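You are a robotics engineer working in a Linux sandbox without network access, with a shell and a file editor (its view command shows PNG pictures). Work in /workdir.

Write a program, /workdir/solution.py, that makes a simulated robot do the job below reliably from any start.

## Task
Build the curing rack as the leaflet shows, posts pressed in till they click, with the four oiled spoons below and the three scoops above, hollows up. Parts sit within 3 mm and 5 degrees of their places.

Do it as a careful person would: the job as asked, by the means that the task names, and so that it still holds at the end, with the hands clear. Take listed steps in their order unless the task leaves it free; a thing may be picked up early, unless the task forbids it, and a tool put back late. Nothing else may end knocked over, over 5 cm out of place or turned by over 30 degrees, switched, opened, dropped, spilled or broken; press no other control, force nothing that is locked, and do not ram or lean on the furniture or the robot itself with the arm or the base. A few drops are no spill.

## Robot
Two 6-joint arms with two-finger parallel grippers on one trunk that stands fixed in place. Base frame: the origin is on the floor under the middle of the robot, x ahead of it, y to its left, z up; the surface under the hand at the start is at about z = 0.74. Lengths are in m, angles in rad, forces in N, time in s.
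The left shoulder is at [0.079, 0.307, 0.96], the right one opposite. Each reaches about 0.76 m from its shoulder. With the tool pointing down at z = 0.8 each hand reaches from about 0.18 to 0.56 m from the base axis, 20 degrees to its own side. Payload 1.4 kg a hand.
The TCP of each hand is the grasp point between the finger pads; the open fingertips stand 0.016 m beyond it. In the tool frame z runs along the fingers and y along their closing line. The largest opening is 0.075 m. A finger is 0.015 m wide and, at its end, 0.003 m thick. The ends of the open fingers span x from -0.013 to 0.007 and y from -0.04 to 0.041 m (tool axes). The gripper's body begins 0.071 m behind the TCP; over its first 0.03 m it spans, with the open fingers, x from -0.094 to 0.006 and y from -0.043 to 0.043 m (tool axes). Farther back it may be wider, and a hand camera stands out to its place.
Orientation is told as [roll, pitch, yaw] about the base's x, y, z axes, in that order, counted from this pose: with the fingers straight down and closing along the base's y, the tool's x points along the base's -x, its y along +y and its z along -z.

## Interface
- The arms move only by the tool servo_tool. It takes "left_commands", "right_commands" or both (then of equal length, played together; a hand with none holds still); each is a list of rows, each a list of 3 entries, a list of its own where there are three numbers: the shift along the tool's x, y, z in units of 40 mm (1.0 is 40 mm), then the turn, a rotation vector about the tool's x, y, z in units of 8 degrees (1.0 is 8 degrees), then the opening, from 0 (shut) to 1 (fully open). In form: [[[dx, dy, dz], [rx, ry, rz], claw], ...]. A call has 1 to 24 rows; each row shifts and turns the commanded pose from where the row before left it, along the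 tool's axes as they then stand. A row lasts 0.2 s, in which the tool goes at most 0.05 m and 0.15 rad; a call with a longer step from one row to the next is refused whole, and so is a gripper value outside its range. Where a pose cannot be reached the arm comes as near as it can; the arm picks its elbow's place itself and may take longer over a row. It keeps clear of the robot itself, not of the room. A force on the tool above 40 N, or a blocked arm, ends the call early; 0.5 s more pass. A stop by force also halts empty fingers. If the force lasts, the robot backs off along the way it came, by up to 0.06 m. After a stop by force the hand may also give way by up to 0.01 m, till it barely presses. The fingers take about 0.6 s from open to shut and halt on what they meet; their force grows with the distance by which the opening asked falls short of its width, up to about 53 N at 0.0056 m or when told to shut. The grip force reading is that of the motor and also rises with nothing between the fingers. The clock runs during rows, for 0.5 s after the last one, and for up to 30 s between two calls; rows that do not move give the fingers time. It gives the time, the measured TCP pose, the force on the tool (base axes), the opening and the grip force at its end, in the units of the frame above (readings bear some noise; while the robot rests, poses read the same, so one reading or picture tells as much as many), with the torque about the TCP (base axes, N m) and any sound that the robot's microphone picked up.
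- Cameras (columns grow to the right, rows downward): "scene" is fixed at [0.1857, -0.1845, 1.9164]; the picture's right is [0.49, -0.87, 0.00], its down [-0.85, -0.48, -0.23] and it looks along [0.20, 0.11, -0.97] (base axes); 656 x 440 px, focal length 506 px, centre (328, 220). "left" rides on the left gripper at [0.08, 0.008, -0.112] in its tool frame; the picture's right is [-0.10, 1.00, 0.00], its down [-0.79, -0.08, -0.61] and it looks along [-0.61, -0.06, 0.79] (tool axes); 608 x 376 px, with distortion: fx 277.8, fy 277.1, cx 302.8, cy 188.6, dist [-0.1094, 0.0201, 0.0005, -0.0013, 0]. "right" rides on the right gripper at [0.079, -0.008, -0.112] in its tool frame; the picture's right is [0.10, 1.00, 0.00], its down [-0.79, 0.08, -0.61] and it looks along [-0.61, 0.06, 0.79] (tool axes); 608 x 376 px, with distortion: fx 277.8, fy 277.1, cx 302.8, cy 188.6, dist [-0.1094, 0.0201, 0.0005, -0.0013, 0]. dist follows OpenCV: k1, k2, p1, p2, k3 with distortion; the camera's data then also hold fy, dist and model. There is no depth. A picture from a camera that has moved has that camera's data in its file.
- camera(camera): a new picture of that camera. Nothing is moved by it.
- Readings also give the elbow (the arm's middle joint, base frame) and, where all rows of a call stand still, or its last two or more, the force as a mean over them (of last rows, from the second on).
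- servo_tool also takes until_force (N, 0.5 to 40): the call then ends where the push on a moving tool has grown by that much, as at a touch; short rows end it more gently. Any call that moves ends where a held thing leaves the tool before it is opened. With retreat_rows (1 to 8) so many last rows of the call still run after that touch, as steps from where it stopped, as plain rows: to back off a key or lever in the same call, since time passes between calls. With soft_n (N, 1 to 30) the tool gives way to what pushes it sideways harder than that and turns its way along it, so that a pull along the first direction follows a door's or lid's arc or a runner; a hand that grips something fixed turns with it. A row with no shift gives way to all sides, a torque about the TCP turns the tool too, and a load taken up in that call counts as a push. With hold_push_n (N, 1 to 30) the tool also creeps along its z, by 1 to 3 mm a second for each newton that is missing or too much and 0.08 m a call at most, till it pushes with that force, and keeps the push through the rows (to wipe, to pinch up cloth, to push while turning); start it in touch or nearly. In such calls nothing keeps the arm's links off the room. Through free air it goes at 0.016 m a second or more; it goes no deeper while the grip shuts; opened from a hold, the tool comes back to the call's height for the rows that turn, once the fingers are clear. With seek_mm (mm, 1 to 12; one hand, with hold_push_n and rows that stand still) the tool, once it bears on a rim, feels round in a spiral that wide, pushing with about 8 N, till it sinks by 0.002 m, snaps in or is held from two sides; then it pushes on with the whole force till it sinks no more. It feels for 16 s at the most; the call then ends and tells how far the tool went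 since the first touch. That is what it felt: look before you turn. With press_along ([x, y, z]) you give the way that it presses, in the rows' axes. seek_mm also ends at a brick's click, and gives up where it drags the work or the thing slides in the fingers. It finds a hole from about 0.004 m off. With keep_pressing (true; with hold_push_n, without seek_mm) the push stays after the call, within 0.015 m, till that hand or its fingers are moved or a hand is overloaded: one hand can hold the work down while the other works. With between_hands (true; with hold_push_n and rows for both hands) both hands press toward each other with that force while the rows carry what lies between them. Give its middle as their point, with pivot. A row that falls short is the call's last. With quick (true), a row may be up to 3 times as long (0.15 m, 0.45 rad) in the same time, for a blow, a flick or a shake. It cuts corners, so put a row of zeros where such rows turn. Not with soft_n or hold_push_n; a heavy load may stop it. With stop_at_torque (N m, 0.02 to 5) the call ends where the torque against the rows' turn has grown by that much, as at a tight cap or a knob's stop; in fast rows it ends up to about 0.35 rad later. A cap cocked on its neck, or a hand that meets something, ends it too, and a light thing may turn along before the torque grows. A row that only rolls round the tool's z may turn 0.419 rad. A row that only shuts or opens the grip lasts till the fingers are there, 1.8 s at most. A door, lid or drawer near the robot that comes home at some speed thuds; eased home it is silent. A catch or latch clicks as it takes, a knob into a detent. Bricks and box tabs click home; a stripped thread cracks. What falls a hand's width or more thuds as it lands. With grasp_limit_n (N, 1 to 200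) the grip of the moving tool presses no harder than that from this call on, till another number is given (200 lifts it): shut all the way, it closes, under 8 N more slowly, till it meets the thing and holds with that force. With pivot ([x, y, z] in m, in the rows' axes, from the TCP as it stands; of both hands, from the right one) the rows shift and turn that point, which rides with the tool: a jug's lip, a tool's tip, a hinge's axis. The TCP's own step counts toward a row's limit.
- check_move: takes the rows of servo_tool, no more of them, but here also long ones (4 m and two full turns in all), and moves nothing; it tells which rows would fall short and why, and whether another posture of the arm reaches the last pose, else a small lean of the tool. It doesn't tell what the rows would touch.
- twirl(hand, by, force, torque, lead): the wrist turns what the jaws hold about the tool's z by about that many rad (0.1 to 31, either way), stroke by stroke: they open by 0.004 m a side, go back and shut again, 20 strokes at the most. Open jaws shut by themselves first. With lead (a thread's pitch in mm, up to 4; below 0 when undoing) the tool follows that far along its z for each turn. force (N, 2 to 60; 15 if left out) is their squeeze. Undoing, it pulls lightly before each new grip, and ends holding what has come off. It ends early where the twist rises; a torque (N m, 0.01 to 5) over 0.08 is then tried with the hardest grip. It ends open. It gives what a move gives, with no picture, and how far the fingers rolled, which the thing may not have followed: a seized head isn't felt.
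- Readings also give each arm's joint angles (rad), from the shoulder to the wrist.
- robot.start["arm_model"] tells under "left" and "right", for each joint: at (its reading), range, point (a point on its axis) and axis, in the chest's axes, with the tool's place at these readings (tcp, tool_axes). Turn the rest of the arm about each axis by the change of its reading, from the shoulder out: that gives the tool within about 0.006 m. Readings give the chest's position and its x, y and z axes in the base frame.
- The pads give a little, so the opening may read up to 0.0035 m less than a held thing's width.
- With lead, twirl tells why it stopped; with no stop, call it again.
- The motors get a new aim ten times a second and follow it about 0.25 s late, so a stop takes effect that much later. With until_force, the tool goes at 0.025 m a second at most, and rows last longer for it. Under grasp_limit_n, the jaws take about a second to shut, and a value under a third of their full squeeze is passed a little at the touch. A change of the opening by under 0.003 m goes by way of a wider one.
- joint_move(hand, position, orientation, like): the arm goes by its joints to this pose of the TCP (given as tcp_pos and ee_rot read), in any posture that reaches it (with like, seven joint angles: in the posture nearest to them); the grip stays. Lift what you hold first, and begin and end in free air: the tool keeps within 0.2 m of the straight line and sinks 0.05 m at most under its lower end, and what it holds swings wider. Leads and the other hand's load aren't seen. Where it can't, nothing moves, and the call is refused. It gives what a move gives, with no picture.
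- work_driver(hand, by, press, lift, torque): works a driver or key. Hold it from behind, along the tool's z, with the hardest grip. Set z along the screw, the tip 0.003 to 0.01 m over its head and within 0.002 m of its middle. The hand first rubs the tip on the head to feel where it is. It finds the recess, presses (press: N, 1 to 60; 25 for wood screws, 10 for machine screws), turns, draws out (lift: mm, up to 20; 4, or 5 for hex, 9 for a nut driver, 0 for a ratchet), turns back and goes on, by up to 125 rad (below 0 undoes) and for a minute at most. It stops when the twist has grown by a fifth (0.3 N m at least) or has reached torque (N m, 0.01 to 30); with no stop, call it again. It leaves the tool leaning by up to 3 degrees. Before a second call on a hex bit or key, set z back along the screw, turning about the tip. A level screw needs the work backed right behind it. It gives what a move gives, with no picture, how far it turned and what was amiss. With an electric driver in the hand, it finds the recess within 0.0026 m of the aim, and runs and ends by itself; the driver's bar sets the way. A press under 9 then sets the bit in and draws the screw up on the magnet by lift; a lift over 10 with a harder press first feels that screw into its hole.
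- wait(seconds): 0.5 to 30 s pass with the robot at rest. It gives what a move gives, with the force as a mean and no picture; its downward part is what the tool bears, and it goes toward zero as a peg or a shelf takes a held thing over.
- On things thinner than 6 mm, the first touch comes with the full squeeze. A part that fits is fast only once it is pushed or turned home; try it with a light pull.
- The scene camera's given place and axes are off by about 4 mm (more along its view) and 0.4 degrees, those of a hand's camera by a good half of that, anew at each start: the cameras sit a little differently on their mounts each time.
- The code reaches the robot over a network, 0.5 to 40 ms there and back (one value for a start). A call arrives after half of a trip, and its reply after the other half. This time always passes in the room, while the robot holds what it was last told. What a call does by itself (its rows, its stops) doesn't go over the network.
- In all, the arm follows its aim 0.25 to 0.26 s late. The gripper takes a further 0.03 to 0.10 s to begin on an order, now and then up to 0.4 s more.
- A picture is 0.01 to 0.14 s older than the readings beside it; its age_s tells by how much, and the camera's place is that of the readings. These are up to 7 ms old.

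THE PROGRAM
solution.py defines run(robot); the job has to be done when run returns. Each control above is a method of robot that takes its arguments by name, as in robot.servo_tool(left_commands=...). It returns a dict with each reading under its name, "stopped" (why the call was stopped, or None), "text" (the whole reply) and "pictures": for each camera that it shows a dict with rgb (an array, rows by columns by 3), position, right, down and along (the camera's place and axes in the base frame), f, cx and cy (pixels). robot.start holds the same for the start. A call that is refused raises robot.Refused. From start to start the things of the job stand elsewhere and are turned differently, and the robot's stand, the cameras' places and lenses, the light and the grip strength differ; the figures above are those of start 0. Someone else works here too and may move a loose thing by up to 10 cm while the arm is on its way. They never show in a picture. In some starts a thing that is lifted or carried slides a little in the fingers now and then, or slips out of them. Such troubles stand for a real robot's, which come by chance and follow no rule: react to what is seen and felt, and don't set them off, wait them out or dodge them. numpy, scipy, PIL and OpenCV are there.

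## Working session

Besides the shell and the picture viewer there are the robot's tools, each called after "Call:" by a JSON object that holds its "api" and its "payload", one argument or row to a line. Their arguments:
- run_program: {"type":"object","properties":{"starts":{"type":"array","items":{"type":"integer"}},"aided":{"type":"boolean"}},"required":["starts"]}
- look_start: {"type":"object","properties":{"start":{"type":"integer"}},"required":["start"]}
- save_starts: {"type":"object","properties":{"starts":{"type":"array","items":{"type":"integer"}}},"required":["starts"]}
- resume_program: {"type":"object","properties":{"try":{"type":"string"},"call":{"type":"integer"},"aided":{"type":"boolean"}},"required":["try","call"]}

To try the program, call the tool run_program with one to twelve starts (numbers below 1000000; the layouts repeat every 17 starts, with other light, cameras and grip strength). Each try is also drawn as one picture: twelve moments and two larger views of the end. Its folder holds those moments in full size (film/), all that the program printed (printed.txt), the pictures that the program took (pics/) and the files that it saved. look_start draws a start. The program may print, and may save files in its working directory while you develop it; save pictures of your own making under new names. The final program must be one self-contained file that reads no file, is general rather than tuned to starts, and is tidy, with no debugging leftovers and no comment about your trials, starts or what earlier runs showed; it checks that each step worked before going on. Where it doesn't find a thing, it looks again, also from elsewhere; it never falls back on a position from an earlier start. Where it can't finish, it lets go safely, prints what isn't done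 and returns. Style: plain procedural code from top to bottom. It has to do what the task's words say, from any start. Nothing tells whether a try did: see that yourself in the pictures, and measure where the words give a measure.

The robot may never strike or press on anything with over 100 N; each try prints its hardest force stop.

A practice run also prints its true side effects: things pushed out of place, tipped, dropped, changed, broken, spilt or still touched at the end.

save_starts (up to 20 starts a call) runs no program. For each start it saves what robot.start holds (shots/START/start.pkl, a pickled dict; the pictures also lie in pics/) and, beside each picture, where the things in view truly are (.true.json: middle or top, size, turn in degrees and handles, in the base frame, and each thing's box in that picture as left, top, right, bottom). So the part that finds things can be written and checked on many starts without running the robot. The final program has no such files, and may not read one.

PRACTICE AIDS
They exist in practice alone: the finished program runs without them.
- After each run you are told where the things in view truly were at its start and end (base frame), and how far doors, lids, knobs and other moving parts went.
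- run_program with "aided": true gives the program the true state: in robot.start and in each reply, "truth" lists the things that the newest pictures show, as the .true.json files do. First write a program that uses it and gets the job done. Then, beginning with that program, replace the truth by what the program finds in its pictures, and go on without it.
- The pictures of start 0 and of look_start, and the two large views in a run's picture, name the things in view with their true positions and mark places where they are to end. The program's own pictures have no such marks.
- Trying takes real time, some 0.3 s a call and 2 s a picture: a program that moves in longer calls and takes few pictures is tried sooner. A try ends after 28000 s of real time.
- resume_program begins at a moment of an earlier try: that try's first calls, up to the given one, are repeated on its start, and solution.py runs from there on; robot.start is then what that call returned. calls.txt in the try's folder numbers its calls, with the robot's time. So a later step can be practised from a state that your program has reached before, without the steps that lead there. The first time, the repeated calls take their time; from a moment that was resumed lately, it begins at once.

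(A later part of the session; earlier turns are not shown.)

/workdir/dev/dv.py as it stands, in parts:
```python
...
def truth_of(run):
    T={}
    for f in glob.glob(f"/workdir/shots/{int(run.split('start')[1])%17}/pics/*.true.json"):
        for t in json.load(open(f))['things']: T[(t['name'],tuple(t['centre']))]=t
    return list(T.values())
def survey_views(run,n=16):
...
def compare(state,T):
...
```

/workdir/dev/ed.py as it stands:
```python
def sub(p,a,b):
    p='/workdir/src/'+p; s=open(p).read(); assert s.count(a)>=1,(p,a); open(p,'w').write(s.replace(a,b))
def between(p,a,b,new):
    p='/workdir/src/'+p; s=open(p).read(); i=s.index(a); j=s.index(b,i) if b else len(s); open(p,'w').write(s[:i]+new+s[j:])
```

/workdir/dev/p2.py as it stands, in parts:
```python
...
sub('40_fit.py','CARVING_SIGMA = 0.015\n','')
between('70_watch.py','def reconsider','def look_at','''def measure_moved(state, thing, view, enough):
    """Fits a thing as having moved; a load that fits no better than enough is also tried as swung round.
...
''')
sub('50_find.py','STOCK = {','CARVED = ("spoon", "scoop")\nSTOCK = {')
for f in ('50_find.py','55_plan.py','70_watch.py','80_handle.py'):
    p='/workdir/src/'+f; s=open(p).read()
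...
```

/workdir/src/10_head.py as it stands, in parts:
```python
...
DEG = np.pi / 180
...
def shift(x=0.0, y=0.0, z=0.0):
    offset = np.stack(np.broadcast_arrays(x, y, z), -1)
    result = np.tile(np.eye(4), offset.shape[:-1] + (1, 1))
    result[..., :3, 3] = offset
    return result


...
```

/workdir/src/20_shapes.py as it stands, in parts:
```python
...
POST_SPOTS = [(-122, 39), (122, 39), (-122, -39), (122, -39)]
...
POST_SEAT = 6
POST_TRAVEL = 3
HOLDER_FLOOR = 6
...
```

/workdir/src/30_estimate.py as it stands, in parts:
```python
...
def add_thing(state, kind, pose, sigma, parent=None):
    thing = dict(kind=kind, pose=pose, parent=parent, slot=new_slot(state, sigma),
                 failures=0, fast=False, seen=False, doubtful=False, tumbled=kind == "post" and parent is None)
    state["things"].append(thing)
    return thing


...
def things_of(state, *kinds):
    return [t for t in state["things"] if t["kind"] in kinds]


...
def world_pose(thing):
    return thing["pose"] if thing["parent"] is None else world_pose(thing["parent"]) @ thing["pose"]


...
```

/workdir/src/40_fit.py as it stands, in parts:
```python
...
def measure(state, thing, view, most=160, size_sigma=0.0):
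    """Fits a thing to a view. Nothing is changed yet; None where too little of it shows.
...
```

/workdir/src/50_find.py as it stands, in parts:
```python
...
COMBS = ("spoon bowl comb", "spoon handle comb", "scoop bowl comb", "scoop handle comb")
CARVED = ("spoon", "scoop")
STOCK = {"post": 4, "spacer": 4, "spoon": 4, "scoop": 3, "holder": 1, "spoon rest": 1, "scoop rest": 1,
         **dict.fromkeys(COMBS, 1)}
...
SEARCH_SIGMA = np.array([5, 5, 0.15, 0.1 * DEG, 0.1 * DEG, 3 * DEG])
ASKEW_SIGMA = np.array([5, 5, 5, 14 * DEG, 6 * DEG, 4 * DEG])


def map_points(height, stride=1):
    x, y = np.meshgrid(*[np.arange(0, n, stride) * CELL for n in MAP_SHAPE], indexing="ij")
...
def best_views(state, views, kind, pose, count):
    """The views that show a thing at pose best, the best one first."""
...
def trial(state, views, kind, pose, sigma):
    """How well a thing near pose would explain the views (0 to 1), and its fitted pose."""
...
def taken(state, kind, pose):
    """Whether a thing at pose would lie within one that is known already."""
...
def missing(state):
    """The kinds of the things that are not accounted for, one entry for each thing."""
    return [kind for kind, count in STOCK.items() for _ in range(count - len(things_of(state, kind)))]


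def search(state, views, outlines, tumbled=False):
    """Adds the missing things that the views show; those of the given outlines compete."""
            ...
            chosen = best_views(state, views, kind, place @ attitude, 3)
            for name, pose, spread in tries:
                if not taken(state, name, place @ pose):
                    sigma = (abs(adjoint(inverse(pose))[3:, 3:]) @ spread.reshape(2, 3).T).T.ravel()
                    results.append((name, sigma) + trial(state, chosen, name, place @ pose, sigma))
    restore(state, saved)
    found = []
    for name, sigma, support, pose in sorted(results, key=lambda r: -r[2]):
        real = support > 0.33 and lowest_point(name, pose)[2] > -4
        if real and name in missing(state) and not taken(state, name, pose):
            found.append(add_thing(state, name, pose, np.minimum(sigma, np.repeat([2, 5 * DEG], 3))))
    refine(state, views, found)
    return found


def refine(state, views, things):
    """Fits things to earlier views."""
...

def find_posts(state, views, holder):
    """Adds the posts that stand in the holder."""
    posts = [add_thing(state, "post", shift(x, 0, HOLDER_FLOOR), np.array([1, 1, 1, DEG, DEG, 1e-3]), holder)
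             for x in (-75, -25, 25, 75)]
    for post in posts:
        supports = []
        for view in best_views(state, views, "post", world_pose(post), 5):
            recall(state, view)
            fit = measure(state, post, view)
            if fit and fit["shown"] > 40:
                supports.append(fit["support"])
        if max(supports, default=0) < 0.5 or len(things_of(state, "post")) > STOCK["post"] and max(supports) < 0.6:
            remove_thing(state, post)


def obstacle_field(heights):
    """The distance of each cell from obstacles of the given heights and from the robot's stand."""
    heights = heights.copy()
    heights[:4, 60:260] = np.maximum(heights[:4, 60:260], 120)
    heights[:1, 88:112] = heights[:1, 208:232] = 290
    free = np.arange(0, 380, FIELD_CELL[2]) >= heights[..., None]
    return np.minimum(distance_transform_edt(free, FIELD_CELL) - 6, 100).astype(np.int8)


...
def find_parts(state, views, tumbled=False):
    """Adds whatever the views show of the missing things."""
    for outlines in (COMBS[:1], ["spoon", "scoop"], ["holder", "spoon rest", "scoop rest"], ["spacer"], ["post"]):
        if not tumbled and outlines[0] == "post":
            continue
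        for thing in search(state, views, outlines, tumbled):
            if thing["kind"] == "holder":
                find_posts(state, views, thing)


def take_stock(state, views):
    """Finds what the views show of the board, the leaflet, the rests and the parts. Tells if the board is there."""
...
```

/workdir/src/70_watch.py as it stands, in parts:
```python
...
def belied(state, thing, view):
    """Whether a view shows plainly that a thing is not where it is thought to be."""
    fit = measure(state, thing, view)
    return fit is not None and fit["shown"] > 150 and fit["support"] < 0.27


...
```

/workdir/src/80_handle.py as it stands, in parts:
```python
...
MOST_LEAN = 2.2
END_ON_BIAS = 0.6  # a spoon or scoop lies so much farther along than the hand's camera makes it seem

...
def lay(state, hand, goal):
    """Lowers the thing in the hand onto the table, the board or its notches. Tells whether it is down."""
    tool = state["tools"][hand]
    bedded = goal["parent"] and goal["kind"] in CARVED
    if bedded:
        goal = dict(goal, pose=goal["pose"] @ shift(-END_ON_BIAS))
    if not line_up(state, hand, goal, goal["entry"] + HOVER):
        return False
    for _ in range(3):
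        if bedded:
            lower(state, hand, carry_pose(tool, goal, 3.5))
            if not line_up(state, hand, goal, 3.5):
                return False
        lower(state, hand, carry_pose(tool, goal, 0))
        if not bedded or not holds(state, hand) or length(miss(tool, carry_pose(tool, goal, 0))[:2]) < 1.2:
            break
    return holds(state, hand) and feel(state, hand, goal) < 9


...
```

```bash
cd /workdir/dev; cat ed.py dv.py; cat mock.py | head -120; cat ../build.sh
```

```text
def sub(p,a,b):
    p='/workdir/src/'+p; s=open(p).read(); assert s.count(a)>=1,(p,a); open(p,'w').write(s.replace(a,b))
def between(p,a,b,new):
    p='/workdir/src/'+p; s=open(p).read(); i=s.index(a); j=s.index(b,i) if b else len(s); open(p,'w').write(s[:i]+new+s[j:])
import os; os.environ['OMP_NUM_THREADS']='1'; os.environ['OPENBLAS_NUM_THREADS']='1'
import pickle,numpy as np,cv2,time,types,sys
import sol; from sol import *
from mont import mont
np.set_printoptions(precision=2,suppress=True,linewidth=200)
NAMES={'drip board':'board','oiled spoon':'spoon','oiled scoop':'scoop','rack post':'post'}
def true_pose(t):
    k=NAMES.get(t['name'],t['name']); c=np.array(t['centre'])*1000
    return k,shift(c[0],c[1],c[2]-740)@turn(2,t['yaw']*DEG)@shift(0,0,-t['size'][2]*500)
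def draw(state,view,things=None,scale=2,fits=()):
    im=cv2.resize(view['rgb'].clip(0,255).astype('u1')[:,:,::-1],None,fx=scale,fy=scale,interpolation=cv2.INTER_CUBIC)
    sc=stage(state,view); cam=view['pose'] if 'pose' in view and things=='fixed' else world_pose(state['tools'][view['hand']]['camera'])
    for i,(t,_) in enumerate(sc):
        e=outline(sc,i,view,cam,200)
        if e is None: continue
        pl,w=edge_peaks(view,e,3); s=(w*np.exp(-.5*(pl/.8)**2)).max(1)
        for p,k in zip(e['pixels'],s):
            cv2.circle(im,tuple(int(x) for x in np.round(((p+.5)*scale-.5)*8)),6,(255,80,0) if k>.4 else (0,0,255),-1,cv2.LINE_AA,3)
    return im
def old(name):
    L=pickle.load(open(f'/workdir/runs/{name}/log.pkl','rb')); C=[l for l in L if l['tag']=='cal']
    st=dict(C[0]['read']); f={h:[l for l in C if l['cam']==h][0] for h in SIDE}
    st['pictures']={h:f[h]['pic'] for h in SIDE}
    for h in SIDE:
        for k in('_tcp_pos','_ee_rot'): st[h+k]=f[h]['read'][h+k]
    T={}
    for l in L:
        for t in l['truth']: T[(t['name'],tuple(t['centre']))]=t
    return L,C,new_state(types.SimpleNamespace(start=st)),list(T.values())
import json,glob
def readlog(run):
    f=open(f'/workdir/runs/{run}/log.pkl','rb')
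    while True:
        try: n,kw,r=pickle.load(f)
        except Exception: return
        yield n,kw,r
def unpack(r):
    for p in r.get('pictures',{}).values():
        if p['rgb'].ndim<3: p['rgb']=cv2.imdecode(p['rgb'],1)
    return r
def truth_of(run):
    T={}
    for f in glob.glob(f"/workdir/shots/{int(run.split('start')[1])%17}/pics/*.true.json"):
        for t in json.load(open(f))['things']: T[(t['name'],tuple(t['centre']))]=t
    return list(T.values())
def survey_views(run,n=16):
    V=[]
    for name,kw,r in readlog(run):
        unpack(r)
        if name=='start': state=new_state(types.SimpleNamespace(start=r))
        elif name=='camera':
            V.append(new_view(state,kw['camera'],r['pictures'][kw['camera']]))
            if len(V)==n: break
        else: take_readings(state,r)
    return state,V
def centre(t): s=SHAPES[t['kind']]; return apply(world_pose(t),((s['low']+s['high'])/2)[None])[0]
def yaw_of(P): return np.arctan2(P[1,0],P[0,0])/DEG
def tilt_of(P): return np.arccos(np.clip(P[2,2],-1,1))/DEG
def compare(state,T):
    b=[t for t in T if t['name']=='drip board'][0]; B=true_pose(b)[1]; E=state['board']['pose']
    if B[1,0]>0: B=B@turn(2,np.pi)
    A=shift(*B[:3,3]-E[:3,3]); out=[]; pairs=[]
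    for t in T:
        k,P=true_pose(t); c=np.array(t['centre'])*1000-[0,0,740]; cand=things_of(state,k)
        if not cand: out.append('MISSING '+k); continue
        m=min(cand,key=lambda x:length(apply(A,centre(x)[None])[0]-c))
        if length(apply(A,centre(m)[None])[0]-c)>25: out.append('MISSING '+k)
        else: pairs.append((k,t,m,c))
    a=np.array([centre(m)[:2] for _,_,m,_ in pairs]); c=np.array([c[:2] for *_,c in pairs]); am,cm=a.mean(0),c.mean(0); th=np.angle(((c-cm)@[1,1j]*np.conj((a-am)@[1,1j])).sum())
    A=shift(*cm)@turn(2,th)@shift(*-am); errs=[]
    for k,t,m,c in pairs:
        e=apply(A,centre(m)[None])[0]-c; P=A@world_pose(m); per=360 if k in('spoon','scoop') else 180; dy=(yaw_of(P)-t['yaw']+per/2)%per-per/2 if k not in('spacer','post') else 0; dt=tilt_of(P)-t['tilt']; errs.append(length(e))
        if length(e)>2.5 or abs(dy)>2 or abs(dt)>5: out.append(f"{k}{e.round(1)} dyaw {dy:.1f} tilt {tilt_of(P):.0f}/{t['tilt']}")
    return f'rms {np.sqrt(np.mean(np.square(errs))):.1f} gauge {cm-am} {th/DEG:.2f} '+'; '.join(out)
def topdown(state,V,z=16):
    P=map_points(z); acc=np.zeros(MAP_SHAPE+(3,)); W=np.zeros(MAP_SHAPE)
    for v in V:
        _,w=look_up(state,v,labels_of(state,v),P); cam=world_pose(recall(state,v)); w=w**2
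        acc+=w[...,None]*sample(v['rgb'],project(v,apply(inverse(cam),P)))*np.array([95,110,100])/plain_colour(v['table']); W+=w
    im=(acc/(W[...,None]+1e-30)).clip(0,255).astype('u1')[:,:,::-1].copy()
    if 'heights' in state:
        H=cv2.resize(state['heights'],MAP_SHAPE[::-1],interpolation=cv2.INTER_NEAREST); col=cv2.applyColorMap((H*.9).clip(0,255).astype('u1'),cv2.COLORMAP_JET); im[H>0]=im[H>0]//2+col[H>0]//2
        cv2.drawContours(im,cv2.findContours(cv2.resize((state['table']>0).astype('u1'),MAP_SHAPE[::-1]),0,1)[0],-1,(255,255,0))
    for t in state['things']:
        if t['slot'] is not None: cv2.drawContours(im,cv2.findContours(footprint(t['kind'],world_pose(t),MAP_CORNER,MAP_SHAPE),1,1)[0],-1,(255,0,255))
    return im[::-1,::-1].copy()
_P={}
def pics(run):
    if run not in _P: _P[run]={i:r['pictures'][kw['camera']] for i,(n,kw,r) in enumerate(readlog(run)) if n=='camera'}
    return _P[run]
def rgb_of(run,n):
    p=pics(run)[n]; return cv2.imdecode(p['rgb'],1) if p['rgb'].ndim<3 else p['rgb']
def lookstate(run,n):
    state,hand,focus=pickle.load(open(f'/workdir/runs/{run}/lk/{n}.pkl','rb')); pic=dict(pics(run)[n],rgb=rgb_of(run,n))
    state['robot']=types.SimpleNamespace(camera=lambda camera:dict(pictures={camera:pic})); upgrade(state); return state,hand,focus
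def zoom(rgb,x,y,w,h,s,gamma=1):
    im=cv2.resize(np.ascontiguousarray(rgb[max(0,y-h//2):y+h//2,max(0,x-w//2):x+w//2,::-1]).astype('u1'),None,fx=s,fy=s,interpolation=cv2.INTER_CUBIC); return (255*(im/255.)**gamma).astype('u1')

def upgrade(state):
    state.setdefault('missed',[])
    for t in state['things']: t.setdefault('seen',False); t.setdefault('doubtful',False)
    return state
def ckstate(run,n=None):
    N=sorted(int(f.split('ck')[-1][:-4]) for f in glob.glob(f'/workdir/runs/{run}/ck*.pkl')); n=N[0] if n is None else max(k for k in N if k<=n)
    return upgrade(pickle.load(open(f'/workdir/runs/{run}/ck{n}.pkl','rb'))[0])
from dv import *
class Fake:
    def __init__(s,state):
        s.st=state; s.p={h:joint_frames(T['base'],T['angles'])[-1] for h,T in state['tools'].items()}; s.w=dict(left=75,right=75); s.t=0; s.width=12
    def reply(s):
        r=dict(stopped=None,text='click',time=s.t)
        for h,P in s.p.items():
            r[h+'_tcp_pos']=(P[:3,3]+[0,0,740])/1000; r[h+'_ee_rot']=Rotation.from_matrix((P@turn(1,np.pi))[:3,:3]).as_euler('xyz'); r[h+'_gripper_width']=s.w[h]/1000; r[h+'_wrist_force']=[0,0,0]
        return r
    def servo_tool(s,**k):
        for h in SIDE:
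            for d,r,c in k.get(h+'_commands',[]):
                assert length(np.array(d))*40<50 and length(np.array(r))*8*DEG<.15,(d,r)
                s.p[h]=s.p[h]@motion(np.r_[np.array(d)*40,np.array(r)*8*DEG]); s.w[h]=c*75 if c else s.width; s.t+=.2
        s.t+=.5
        return s.reply()
def wrap(name):
    def deco(g):
        f=getattr(sol,name); setattr(sol,name,lambda *a,**k:g(f,*a,**k))
    return deco
out=[]
sol.look=lambda state,hand,focus=():[t.update(seen=True) for t in focus]
sol.press=lambda state,*a:state.update(snaps=state['snaps']+1); sol.look_for=lambda *a:None
@wrap('plan_fetch')
def _(f,state,things,goals,*a):
    p=f(state,things,goals,*a)
    if p is None: out.append('FAIL'+goals[0]['kind']+str([centre(t)[:2].round().tolist() for t in things]))
    else: out.append(f"{p['thing']['kind'][:3]}:{p['hand'][0]}{p['cost']:.0f}{('s%.0f'%p['skew']+'b'*int(p['widths'][1]>45))*int(p['skew']>0)}")
    return p
@wrap('plan_route')
def _(f,state,tool,pose):
    r=f(state,tool,pose)
    if r is None: out.append(f"NOROUTE{tool['hand'][0]}{tool['pose'][:3,3].round()}{pose[:3,3].round()}{len(ways_out(state,tool,tool['pose']))},{len(ways_out(state,tool,pose))}")
    return r
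@wrap('grasp')
def _(f,state,p):
    state['robot'].width=max(sol.closing_width(p['thing']['kind'],inverse(squared(inverse(p['grip']),p)),-60),p['widths'][0]+1); return f(state,p)
@wrap('let_go')
def _(f,state,hand,goal):
    t=state['tools'][hand]['held']
    if not goal['parent'] or goal['entry']==25 or (goal['kind']=='post' and not goal['press']): out.append('>'+'L'*goal.get('leant',0))
    f(state,hand,dict(goal,leant=False))
    if goal.get('leant'):
        P=t['pose']; t['pose']=shift(*middle_of(t)[:2])@turn(2,np.arctan2(P[1,0],P[0,0]))@resting(t['kind'],np.eye(4))
sol.photograph=lambda *a:None; sol.measure=lambda *a,**k:None
for n in ('pick','put'):
    @wrap(n)
    def _(f,*a,n=n):
        r=f(*a)
        if not r: out.append('!'+n)
        return r
def load(run):
    state,_=pickle.load(open(f'st_{run}.pkl','rb')); state['lost']=[]; state['missed']=[]; state['snaps']=0; state['surveys']=0; state['board']['adrift']=False; [t.update(failures=0,fast=False,seen=False,doubtful=False,tumbled=False) for t in state['things'] if t['slot'] is not None]; state['field']=obstacle_field(state['heights'])
    for t in things_of(state,'post'): t['pose']=shift(z=1)@t['pose']
    for h,T in state['tools'].items():
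        set_posture(state,h,readings_for(T,reach_for(T,PARK[h])[0]),75); T.update(barred=[],aim=T['angles'],command=joint_frames(T['base'],T['angles'])[-1])
    state['robot']=Fake(state); take_readings(state,state['robot'].reply()); return state
if __name__=='__main__':
  for run in sys.argv[1:]:
    state=load(run); out.clear(); t0=time.process_time(); steps=job_steps(state['board']); out.append(str(missing(state)));sol.clear_the_way(state); out.append('|'); ok=all(sol.do_step(state,g) for g in steps); out.append('OK' if ok else 'NOT DONE')
    print(run[-2:],f"{time.process_time()-t0:.0f}s sim {state['robot'].t:.0f}s",' '.join(out),flush=True)
#!/bin/sh
# final: ./build.sh ; development: ./build.sh hook.py
cd /workdir; cat src/[0-9]*.py > dev/sol.py; cp dev/sol.py solution.py; [ -n "$1" ] && cat dev/$1 >> solution.py; true
```

```bash
cd /workdir; cat src/20_shapes.py; sed -n '/^\[692 /,/^\[720 /p' runs/018_start101/trace.txt | cut -c1-200
```

```text
# ---------------------------------------------------------------- shapes

TABLE, OAK, BEECH, DOWEL, PALE, HOLLOW, DARK, HOLE, BLACK, PAPER, STEEL, UNSEEN = range(12)


def block(low, high):
    return np.stack(grid(*zip(low, high)), -1).astype(float)


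def oval(x, y, z, a, b, count=20):
    angle = np.arange(count) * 2 * np.pi / count
    return np.stack([x + a * np.cos(angle), y + b * np.sin(angle), np.full(count, z)], -1)


def lathe(profile):
    return np.vstack([oval(0, 0, z, r, r, 16) for z, r in profile])


def solid(material, parts, holes=(), lining=HOLE, smooth=False, boxes=None, seams=()):
    """A shape made of convex parts; holes are (x, y, z, a, b) ovals on its level faces."""
    planes, starts, edges = [], [], []
    for corners in parts:
        hull = ConvexHull(corners)
        starts.append(sum(map(len, planes)))
        planes.append(np.unique(hull.equations.round(5), axis=0))
        face, k = np.nonzero(hull.neighbors > np.arange(len(hull.neighbors))[:, None])
        a = corners[hull.simplices[face, (k + 1) % 3]]
        b = corners[hull.simplices[face, (k + 2) % 3]]
        n, m = hull.equations[face, :3], hull.equations[hull.neighbors[face, k], :3]
        seam = np.isin(a[:, 0], seams) & (a[:, 0] == b[:, 0])
        bend = (n * m).sum(1)
        edges.append(np.c_[a, b, n, m, bend < 0.8][(bend < 0.99999) & ~seam])
    middle = np.vstack(parts)[:, 2].mean()
    for hole in holes:
        rim = oval(*hole, 32)
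        normal = np.tile([0, 0, np.sign(hole[2] - middle)], (len(rim), 1))
        edges.append(np.c_[rim, np.roll(rim, 1, 0), normal, normal, np.ones(len(rim))])
    edges = np.vstack(edges)
    along = edges[:, 3:6] - edges[:, :3]
    count = np.ceil(length(along) / 2).astype(int)
    index = np.repeat(np.arange(len(edges)), count)
    share = np.concatenate([(np.arange(n) + 0.5) / n for n in count])
    corners = np.vstack(parts)
    boxes = np.array(boxes or [(p.min(0), p.max(0)) for p in parts], float)
    planes, starts = np.vstack(planes).astype(np.float32), np.array(starts)
    scatter = np.random.default_rng(0).uniform(corners.min(0), corners.max(0), (800, 3))
    inside = np.maximum.reduceat(scatter @ planes[:, :3].T + planes[:, 3], starts, 1).min(1) < -0.4
    return dict(material=material, lining=lining, smooth=smooth, holes=holes, corners=corners,
                planes=planes, starts=starts, low=corners.min(0), high=corners.max(0),
                parts=parts, boxes=boxes, inside=scatter[inside][:100],
                points=edges[index, :3] + share[:, None] * along[index],
                tangents=unit(along)[index], spans=(length(along) / count)[index],
                normals=edges[index, 6:12].reshape(-1, 2, 3), sharp=edges[index, 12] > 0)


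def board_shape():
    rim = np.vstack([oval(x, y, z, 8, 8, 16) for x in (-134, 134) for y in (-67, 67) for z in (0, 18)])
    return solid(OAK, [rim], [(u, v, 18, 5.4, 5.4) for u, v in POST_SPOTS])


def comb_shape(notches, top, bottom):
    feet = [-137.5] + [u + s * bottom for u in notches for s in (-1, 1)] + [137.5]
    crowns = [-137.5] + [u + s * top for u in notches for s in (-1, 1)] + [137.5]
    teeth = [np.array([(x, y, z) for z, ends in ((14, feet), (22, crowns))
                       for x in ends[i:i + 2] for y in (-11, 11)], float)
             for i in range(0, len(feet), 2)]
    holes = [(u, 0, z, 6.7, 6.7) for u in (-122, 122) for z in (0, 22)]
    return solid(BEECH, [block((-137.5, -11, 0), (137.5, 11, 14))] + teeth, holes,
                 boxes=[((-137.5, -11, 0), (137.5, 11, 22))])


def carved_shape(sections, bowl, hollow, squareness):
    """Handle sections are (x, y, half width, bottom, top), bowl slices (x, y, z, a, b)."""
    circle = oval(0, 0, 0, 1, 1, 16)[:, :2].round(6)
    across, up = (np.sign(circle) * abs(circle) ** squareness).T
    rings = [np.c_[np.full(16, x), y + w * across, (high + low + (high - low) * up) / 2]
             for x, y, w, low, high in sections]
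    parts = [np.vstack(rings[:4])] + [np.vstack(pair) for pair in zip(rings[3:], rings[4:])]
    parts.append(np.vstack([oval(*level, 24) for level in bowl]))
    return solid(PALE, parts, [hollow], HOLLOW, True, seams=[s[0] for s in sections[3:]])


def rest_shape(gauge):
    rails = [block((-135, y - 7, 0), (135, y + 7, 13.5)) for y in (-gauge / 2, gauge / 2)]
    ties = [block((x - 7, 7 - gauge / 2, 0), (x + 7, gauge / 2 - 7, 5)) for x in (-125, 125)]
    return solid(DARK, rails + ties)


def finger_shape(levels, side):
    """Levels are (z, front x, back x, inner y, outer y) in the tool's axes, for the shut hand."""
    slices = [block((front, inner, z), (back, outer, z)) * [1, side, 1]
              for z, front, back, inner, outer in levels]
    return solid(STEEL, [np.vstack(pair) for pair in zip(slices, slices[1:])])


POST_SPOTS = [(-122, 39), (122, 39), (-122, -39), (122, -39)]
SPOON_SPOTS = (-75, -25, 25, 75)
SCOOP_SPOTS = (-66, 0, 66)
BOARD_TOP = 18
POST_LENGTH = 98
POST_SEAT = 6
POST_TRAVEL = 3
HOLDER_FLOOR = 6
FINGER = [(15.4, -4.2, 5.9, 0.1, 2.4), (11.3, -7.4, 6.9, 0, 3), (3.3, -14.8, 6.9, 0, 4.5),
          (-8.7, -25.1, 6.9, 0.45, 6.4), (-22.7, -35.3, 6.9, 1.1, 11.2), (-35.7, -46.1, 6.9, 1.7, 16.9),
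          (-48.7, -76, 6.9, 3, 22.3), (-60, -92, 6.9, 3.5, 27)]
SPOON = ([(-86, 0.1, 3, 3.3, 9.1), (-84, 0.1, 6.4, 1.5, 10.4), (-78, -0.1, 8.9, 0.4, 10.2),
          (-50, -1.1, 7.7, 0.4, 10), (-15, -0.7, 6, 1, 9.4), (15, 0.5, 4.3, 1, 11.3),
          (24, 0.8, 7.2, 0.4, 11.9), (36, 1, 14.9, 1.5, 11.9)],
         [(57, 0, 0, 17, 9.9), (56.8, 0, 4, 22.8, 14.7), (57.1, 0.1, 8, 26.5, 18.6), (56.9, 0.3, 12, 28.8, 20.5)],
         (56.5, 0.45, 12, 24.7, 16.6), 0.56)
SCOOP = ([(-56.8, -0.2, 5.6, 2.3, 11.7), (-55, -0.4, 7.6, 0.4, 12.1), (-50, -0.6, 9.5, 0.1, 12),
          (-35, -0.8, 9.2, 0.1, 12.2), (-22, -0.7, 7.9, 0.1, 14.2), (-10, -0.4, 6.7, 0.1, 18.1),
          (-1, -0.2, 8.4, 0.1, 19.8), (10, 0.1, 17.2, 1, 19.9)],
         [(30, 0, 0, 14, 12.5), (29.6, 0, 6, 20.8, 17), (29.9, 0, 13, 24.8, 21.8), (29.9, 0.2, 20, 27.1, 24.7)],
         (29.7, 0.1, 20, 22.7, 20.1), 0.46)
SHAPES = {
    "board": board_shape(),
    "post": solid(DOWEL, [lathe([(0, 3.5), (1.5, 5), (12, 5)]), lathe([(12, 6), (91, 6), (94.6, 5.35), (98, 3)])],
                  smooth=True),
    "spacer": solid(DARK, [lathe([(0, 12), (26, 12)])], [(0, 0, z, 6.7, 6.7) for z in (0, 26)], BLACK, True),
    "spoon bowl comb": comb_shape(SPOON_SPOTS, 22.5, 12.5),
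    "spoon handle comb": comb_shape(SPOON_SPOTS, 11.5, 8.5),
    "scoop bowl comb": comb_shape(SCOOP_SPOTS, 22.5, 12.5),
    "scoop handle comb": comb_shape(SCOOP_SPOTS, 13.7, 10.7),
    "spoon": carved_shape(*SPOON),
    "scoop": carved_shape(*SCOOP),
    "spoon rest": rest_shape(107),
    "scoop rest": rest_shape(71),
    "holder": solid(DARK, [block((-100, -20, 0), (100, 20, 18))]),
    "leaflet": solid(PAPER, [block((-210, 0, -1), (210, 300, 0))], boxes=[((-215, -5, -150), (215, 305, 2))]),
    "finger+": finger_shape(FINGER, 1),
    "finger-": finger_shape(FINGER, -1),
    "palm": solid(UNSEEN, [block((-95, -70, -100), (9, 70, -57))], boxes=[((-95, -50, -260), (105, 50, -57))]),
}


[692 1131s]   look right tool [-0.9 -0.5  0.4  0.2 -0.1  0.1] scoop handle comb [ 0.1 -0.1 -0.  -0.  -0.1  0.1]
[692 1131s]  inspect None
[692 1131s] STEP scoop handle comb True [1.5 0.4]
[692 1131s] PLAN scoop [66.   9.5 80. ] left at [608.1 189.4  25.4] tilt 24 pinch [30.  0. 12.] w 64.2 cost 26.1 skew 3 roll -14
[694 1143s]   travel right [ 220. -430.  280.] True err [ 0.6 -1.1  0.8]
[696 1149s]   travel left [599.8 197.1  68.2] True err [-0.4 -0.1 -4. ]
[697 1149s]   look left tool [ 0.6 -0.8  0.3  0.2  0.1  0.1] scoop [-0.1  0.   0.1  0.   0.   0. ]
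[698 1151s]     slide [600.7 196.2  63.4] err [ 1.1 -0.7  2.1] [ 0.3 -0.4  0.1] F [-4.6  0.6 -1.1]
[699 1154s]     slide [608.  189.3  25.4] err [-1.3  2.   3.6] [-0.1 -0.1 -0.2] F [-11.4   2.5   2.4]
[700 1154s]   look left tool [-1.7  0.  -0.8  0.  -0.2 -0.1] scoop [-0.2  0.1 -0.  -0.  -0.  -0. ]
[702 1157s]     settle [-0.3  3.2  4.9] -> [0.2 0.5 0.7] [ 0.1 -0.3  0.4] n 2 e1.08
[703 1158s]     claw 0 -> 45.5
[704 1159s]     slide [610.7 188.5  30.3] err [ 2.4 -0.6  0.1] [ 0.4 -0.3 -0. ] F [-11.1   1.6   1.2]
[705 1161s]     slide [610.7 188.5  61.5] err [ 1.5 -0.  -7.1] [-0.1  0.3 -0. ] F [ 0.6  0.3 -4.4]
[706 1161s]   look left tool [ 0.8  0.4  0.7 -0.   0.1 -0. ] scoop [0. 0. 0. 0. 0. 0.]
[706 1161s]  pick True
[707 1168s]    STOPPED stopped in row 14 (left hand): the held thing left the tool; the commanded pose is now the measured one
[707 1168s]    HEARD thud
[708 1170s]     slide [598.3 169.7 352.2] err [-1.5 -0.6 -5.5] [-0.5  1.1  0.7] F [ 9.8 -0.9  3.7]
[708 1170s]  back_off None
[708 1170s]   FORGET scoop [617.3 137.9 336.5]
[708 1170s]   travel left [285.4 173.   33.5] False err [311.4  -3.9 313.2]
[708 1170s]  put False scoop table [280.2 139.9   0. ] off [465.4  68.2] 
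[711 1179s]   travel left [515. 140. 190.] True err [ 0.4  0.1 -0.1]
[712 1179s]   look left tool [ 0.5 -0.6  1.   0.2  0.2 -0.1]
[714 1184s]   travel left [515. 210. 130.] True err [0.6 0.1 0.9]
[715 1184s]   look left tool [-0.2 -0.4  0.3  0.   0.   0.2]
[717 1191s]   travel left [470. 140. 190.] True err [0.7 0.1 0.5]
[718 1191s]   look left tool [ 0.6 -0.6 -0.2  0.1  0.   0.1]
[718 1191s] IDENTIFY 3 ['scoop'] -> []
[718 1191s] PLAN scoop [66.   9.5 80. ] left at [729.9 213.4  21.6] tilt 51 pinch [30.  0. 17.] w 63.2 cost 36.8 skew 8 roll 7
[720 1221s]   travel left [726.7 210.7  50.4] True err [ 3.8 -0.5  0.9]
```

```bash
cd /workdir/dev; cp -r ../src src_v3; python - <<'E'
from ed import *
between('50_find.py','def find_posts','def obstacle_field','''def find_posts(state, views):
    """Adds the missing posts that stand in the holder or in the board."""
    seats = [(holder, shift(x, 0, HOLDER_FLOOR)) for holder in things_of(state, "holder") for x in HOLDER_SPOTS]
    seats += [(state["board"], shift(u, v, POST_SEAT + POST_TRAVEL)) for u, v in POST_SPOTS]
    results = []
    for stand, seat in seats:
        pose = world_pose(stand) @ seat
        if "post" in missing(state) and not taken(state, "post", pose):
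            chosen = best_views(state, views, "post", pose, 4)
            results.append((trial(state, chosen, "post", pose, SEAT_SIGMA)[0], stand, seat))
    for support, stand, seat in sorted(results, key=lambda r: -r[0]):
        if support > LEAST_SUPPORT and "post" in missing(state):
            refine(state, views, [add_thing(state, "post", seat, SEAT_SIGMA, stand)])


''')
sub('50_find.py','''    for outlines in (COMBS[:1], ["spoon", "scoop"], ["holder", "spoon rest", "scoop rest"], ["spacer"], ["post"]):
        if not tumbled and outlines[0] == "post":
            continue
        for thing in search(state, views, outlines, tumbled):
            if thing["kind"] == "holder":
                find_posts(state, views, thing)
''','''    for outlines in (COMBS[:1], ["spoon", "scoop"], ["holder", "spoon rest", "scoop rest"]):
        search(state, views, outlines, tumbled)
    find_posts(state, views)
    search(state, views, ["spacer"], tumbled)
    if tumbled:
        search(state, views, ["post"], tumbled)
''')
sub('50_find.py','''ASKEW_SIGMA = np.array([5, 5, 5, 14 * DEG, 6 * DEG, 4 * DEG])
''','''ASKEW_SIGMA = np.array([5, 5, 5, 14 * DEG, 6 * DEG, 4 * DEG])
SEAT_SIGMA = np.array([1, 1, 1, DEG, DEG, 1e-3])
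LEAST_SUPPORT = 0.33
''')
sub('50_find.py','''        real = support > 0.33 and''','''        real = support > LEAST_SUPPORT + 0.2 * (name == "post") and''')
sub('50_find.py','''    refine(state, views, found)
    return found
''','''    refine(state, views, found)
''')
sub('20_shapes.py','''SCOOP_SPOTS = (-66, 0, 66)
''','''SCOOP_SPOTS = (-66, 0, 66)
HOLDER_SPOTS = (-75, -25, 25, 75)
''')
sub('70_watch.py','''    """Whether a view shows plainly that a thing is not where it is thought to be."""
    fit = measure(state, thing, view)
''','''    """Whether a close view shows plainly that a spoon or scoop doesn't lie as it is thought to."""
    fit = measure(state, thing, view) if thing["kind"] in CARVED else None
''')
sub('80_handle.py','''END_ON_BIAS = 0.6  # a spoon or scoop lies''','''END_ON_BIAS = 0.6  # a scoop lies''')
sub('80_handle.py','''    if bedded:
        goal = dict(goal, pose=goal["pose"] @ shift(-END_ON_BIAS))''','''    if bedded and goal["kind"] == "scoop":
        goal = dict(goal, pose=goal["pose"] @ shift(-END_ON_BIAS))''')
E
cd ..; ./build.sh hook.py; cd dev; cat > tp.py <<'E'
from dv import *
tr=sol.trial
for run in sys.argv[1:]:
    state,V=survey_views(run); out=[]
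    def t(state,views,kind,pose,sigma):
        r=tr(state,views,kind,pose,sigma)
        if kind=='post': out.append(f"{r[0]:.2f}")
        return r
    sol.trial=t
    t0=time.process_time(); ok=sol.take_stock(state,V)
    print(run,ok,missing(state),out,f'{time.process_time()-t0:.0f}s',compare(state,truth_of(run))[:200],flush=True)
E
(python tp.py 006_start3{4,5,6,7,8,9} 006_start4{0,1,2} 015_start53 > /tmp/a.txt 2>&1 &  python tp.py 007_start4{3,4,5,6,7,8,9} 007_start50 015_start58 015_start64 > /tmp/b.txt 2>&1; wait); cat /tmp/a.txt /tmp/b.txt
```

```text
006_start34 True [] ['0.80', '0.76', '0.83', '0.83', '0.00', '0.00', '0.03', '0.00'] 16s rms 0.6 gauge [1.04 9.67] 1.53 
006_start35 True [] ['0.83', '0.84', '0.81', '0.79', '0.00', '0.00', '0.03', '0.00'] 13s rms 0.5 gauge [-4.46  0.55] -0.34 
006_start36 True [] ['0.84', '0.81', '0.86', '0.87', '0.00', '0.00', '0.01', '0.00'] 12s rms 0.7 gauge [1.44 9.6 ] 1.29 
006_start37 True [] ['0.83', '0.73', '0.82', '0.84', '0.00', '0.01', '0.23', '0.02'] 12s rms 0.5 gauge [3.65 3.23] 0.16 
006_start38 True [] ['0.80', '0.84', '0.83', '0.87', '0.00', '0.00', '0.02', '0.00'] 13s rms 0.5 gauge [4.5  5.46] 0.48 
006_start39 True [] ['0.67', '0.81', '0.86', '0.87', '0.00', '0.00', '0.02', '0.10'] 13s rms 0.7 gauge [ 8.29 -1.26] -0.40 
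006_start40 True [] ['0.88', '0.86', '0.83', '0.82', '0.00', '0.00', '0.00', '0.03'] 13s rms 0.9 gauge [3.26 3.43] 0.16 scoop[-1.9 -0.7  1.4] dyaw -0.4 tilt 3/0
006_start41 True [] ['0.75', '0.84', '0.88', '0.85', '0.00', '0.00', '0.00', '0.08'] 12s rms 2.7 gauge [ 7.38 -1.32] -0.71 spoon[-1.9 -3.6  6. ] dyaw 2.4 tilt 4/0; scoop[ 2.1  0.8 -1.6] dyaw 0.9 tilt 7/7; scoop[-3.2 -0.5 -6.6] dyaw 0.9 tilt 13/24
006_start42 True [] ['0.88', '0.82', '0.82', '0.80', '0.00', '0.00', '0.00', '0.00'] 12s rms 0.8 gauge [ 7.47 -6.55] -0.34 
015_start53 True [] ['0.83', '0.79', '0.82', '0.87', '0.00', '0.00', '0.10', '0.00'] 12s rms 0.6 gauge [ 1.85 10.63] 1.29 
007_start43 True [] ['0.85', '0.82', '0.86', '0.84', '0.24', '0.00', '0.00', '0.01'] 14s rms 0.6 gauge [0.12 9.59] 1.65 
007_start44 True [] ['0.85', '0.87', '0.85', '0.73', '0.02', '0.00', '0.00', '0.00'] 14s rms 0.6 gauge [1.76 4.41] 1.00 
007_start45 True [] ['0.78', '0.80', '0.78', '0.89', '0.02', '0.00', '0.00', '0.00'] 13s rms 0.7 gauge [13.96 -6.27] -0.67 
007_start46 True [] ['0.78', '0.76', '0.88', '0.88', '0.00', '0.00', '0.00', '0.03'] 13s rms 0.5 gauge [-6.61  4.48] 1.08 
007_start47 True [] ['0.69', '0.84', '0.83', '0.83', '0.03', '0.00', '0.00', '0.00'] 13s rms 0.6 gauge [ 6.77 -2.29] -0.32 
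007_start48 True [] ['0.85', '0.85', '0.83', '0.85', '0.00', '0.00', '0.00', '0.00'] 12s rms 0.8 gauge [ 3.49 -3.47] -0.27 
007_start49 True [] ['0.84', '0.84', '0.78', '0.70', '0.00', '0.00', '0.00', '0.05'] 12s rms 0.7 gauge [ 4.27 -0.6 ] -0.63 
007_start50 True [] ['0.82', '0.73', '0.78', '0.74', '0.00', '0.00', '0.01', '0.01'] 12s rms 0.8 gauge [5.05 8.35] 0.98 
015_start58 True [] ['0.74', '0.82', '0.87', '0.84', '0.00', '0.00', '0.01', '0.00'] 12s rms 2.5 gauge [ 4.91 -2.15] -0.78 spoon[-2.8 -4.2  8. ] dyaw 3.1 tilt 4/0
015_start64 True [] ['0.70', '0.85', '0.88', '0.86', '0.01', '0.00', '0.00', '0.00'] 12s rms 0.6 gauge [ 7.43 -3.1 ] -0.35 
```

```bash
cd /workdir/dev; python - <<'E'
from ed import *
sub('50_find.py','LEAST_SUPPORT = 0.33\n','LEAST_SUPPORT = {**dict.fromkeys(STOCK, 0.33), "post": 0.5}\n')
sub('50_find.py','support > LEAST_SUPPORT + 0.2 * (name == "post") and','support > LEAST_SUPPORT[name] and')
sub('50_find.py','support > LEAST_SUPPORT and','support > LEAST_SUPPORT["post"] and')
E
cd ..; ./build.sh hook.py; cd runs; grep -h HEARD 01[0-8]*/trace.txt | sed 's/.*HEARD//' | sort | uniq -c; grep "HEARD.*pop" 01*/trace.txt;  grep -h STOPPED 01[5-8]*/trace.txt | sed 's/.*hand)//' | cut -c1-70| sort | uniq -c; cat 018_start101/printed.txt | head -20; cd ../dev; python mock.py 006_start36
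```

```text
      2  pop
      1  pop, pop
      1  pop, thud
    155  snap
      2  thud
      1  thud, thud, thud
010_start55/trace.txt:[603 1017s]    HEARD pop
010_start55/trace.txt:[862 1572s]    HEARD pop, pop
010_start55/trace.txt:[935 1723s]    HEARD pop
010_start57/trace.txt:[455 730s]    HEARD pop, thud
      4 : the force on the tool changed by as much as was asked; the commanded
      1 : the force on the tool passed its limit at 42 N (the readings are fro
      1 : the force on the tool passed its limit at 43 N (the readings are fro
      1 : the force on the tool passed its limit at 45 N (the readings are fro
      1 : the force on the tool passed its limit at 54 N (the readings are fro
      1 : the force on the tool passed its limit at 64 N (the readings are fro
      5 : the held thing left the tool; the commanded pose is now the measured
The rack is built.
cpu 495 calls 1034 looks 251
36 19s sim 776s [] | pos:l12 pos:r8 pos:r0 pos:r0 spo:l1 spo:r2 spo:l14 > spo:r1 spo:l5 spo:l7 spo:l2 spa:l0 spa:l1 spa:r1 spa:l1 sco:r2 sco:r1 sco:l16 > sco:r2 sco:l15s6b sco:l1 OK
```

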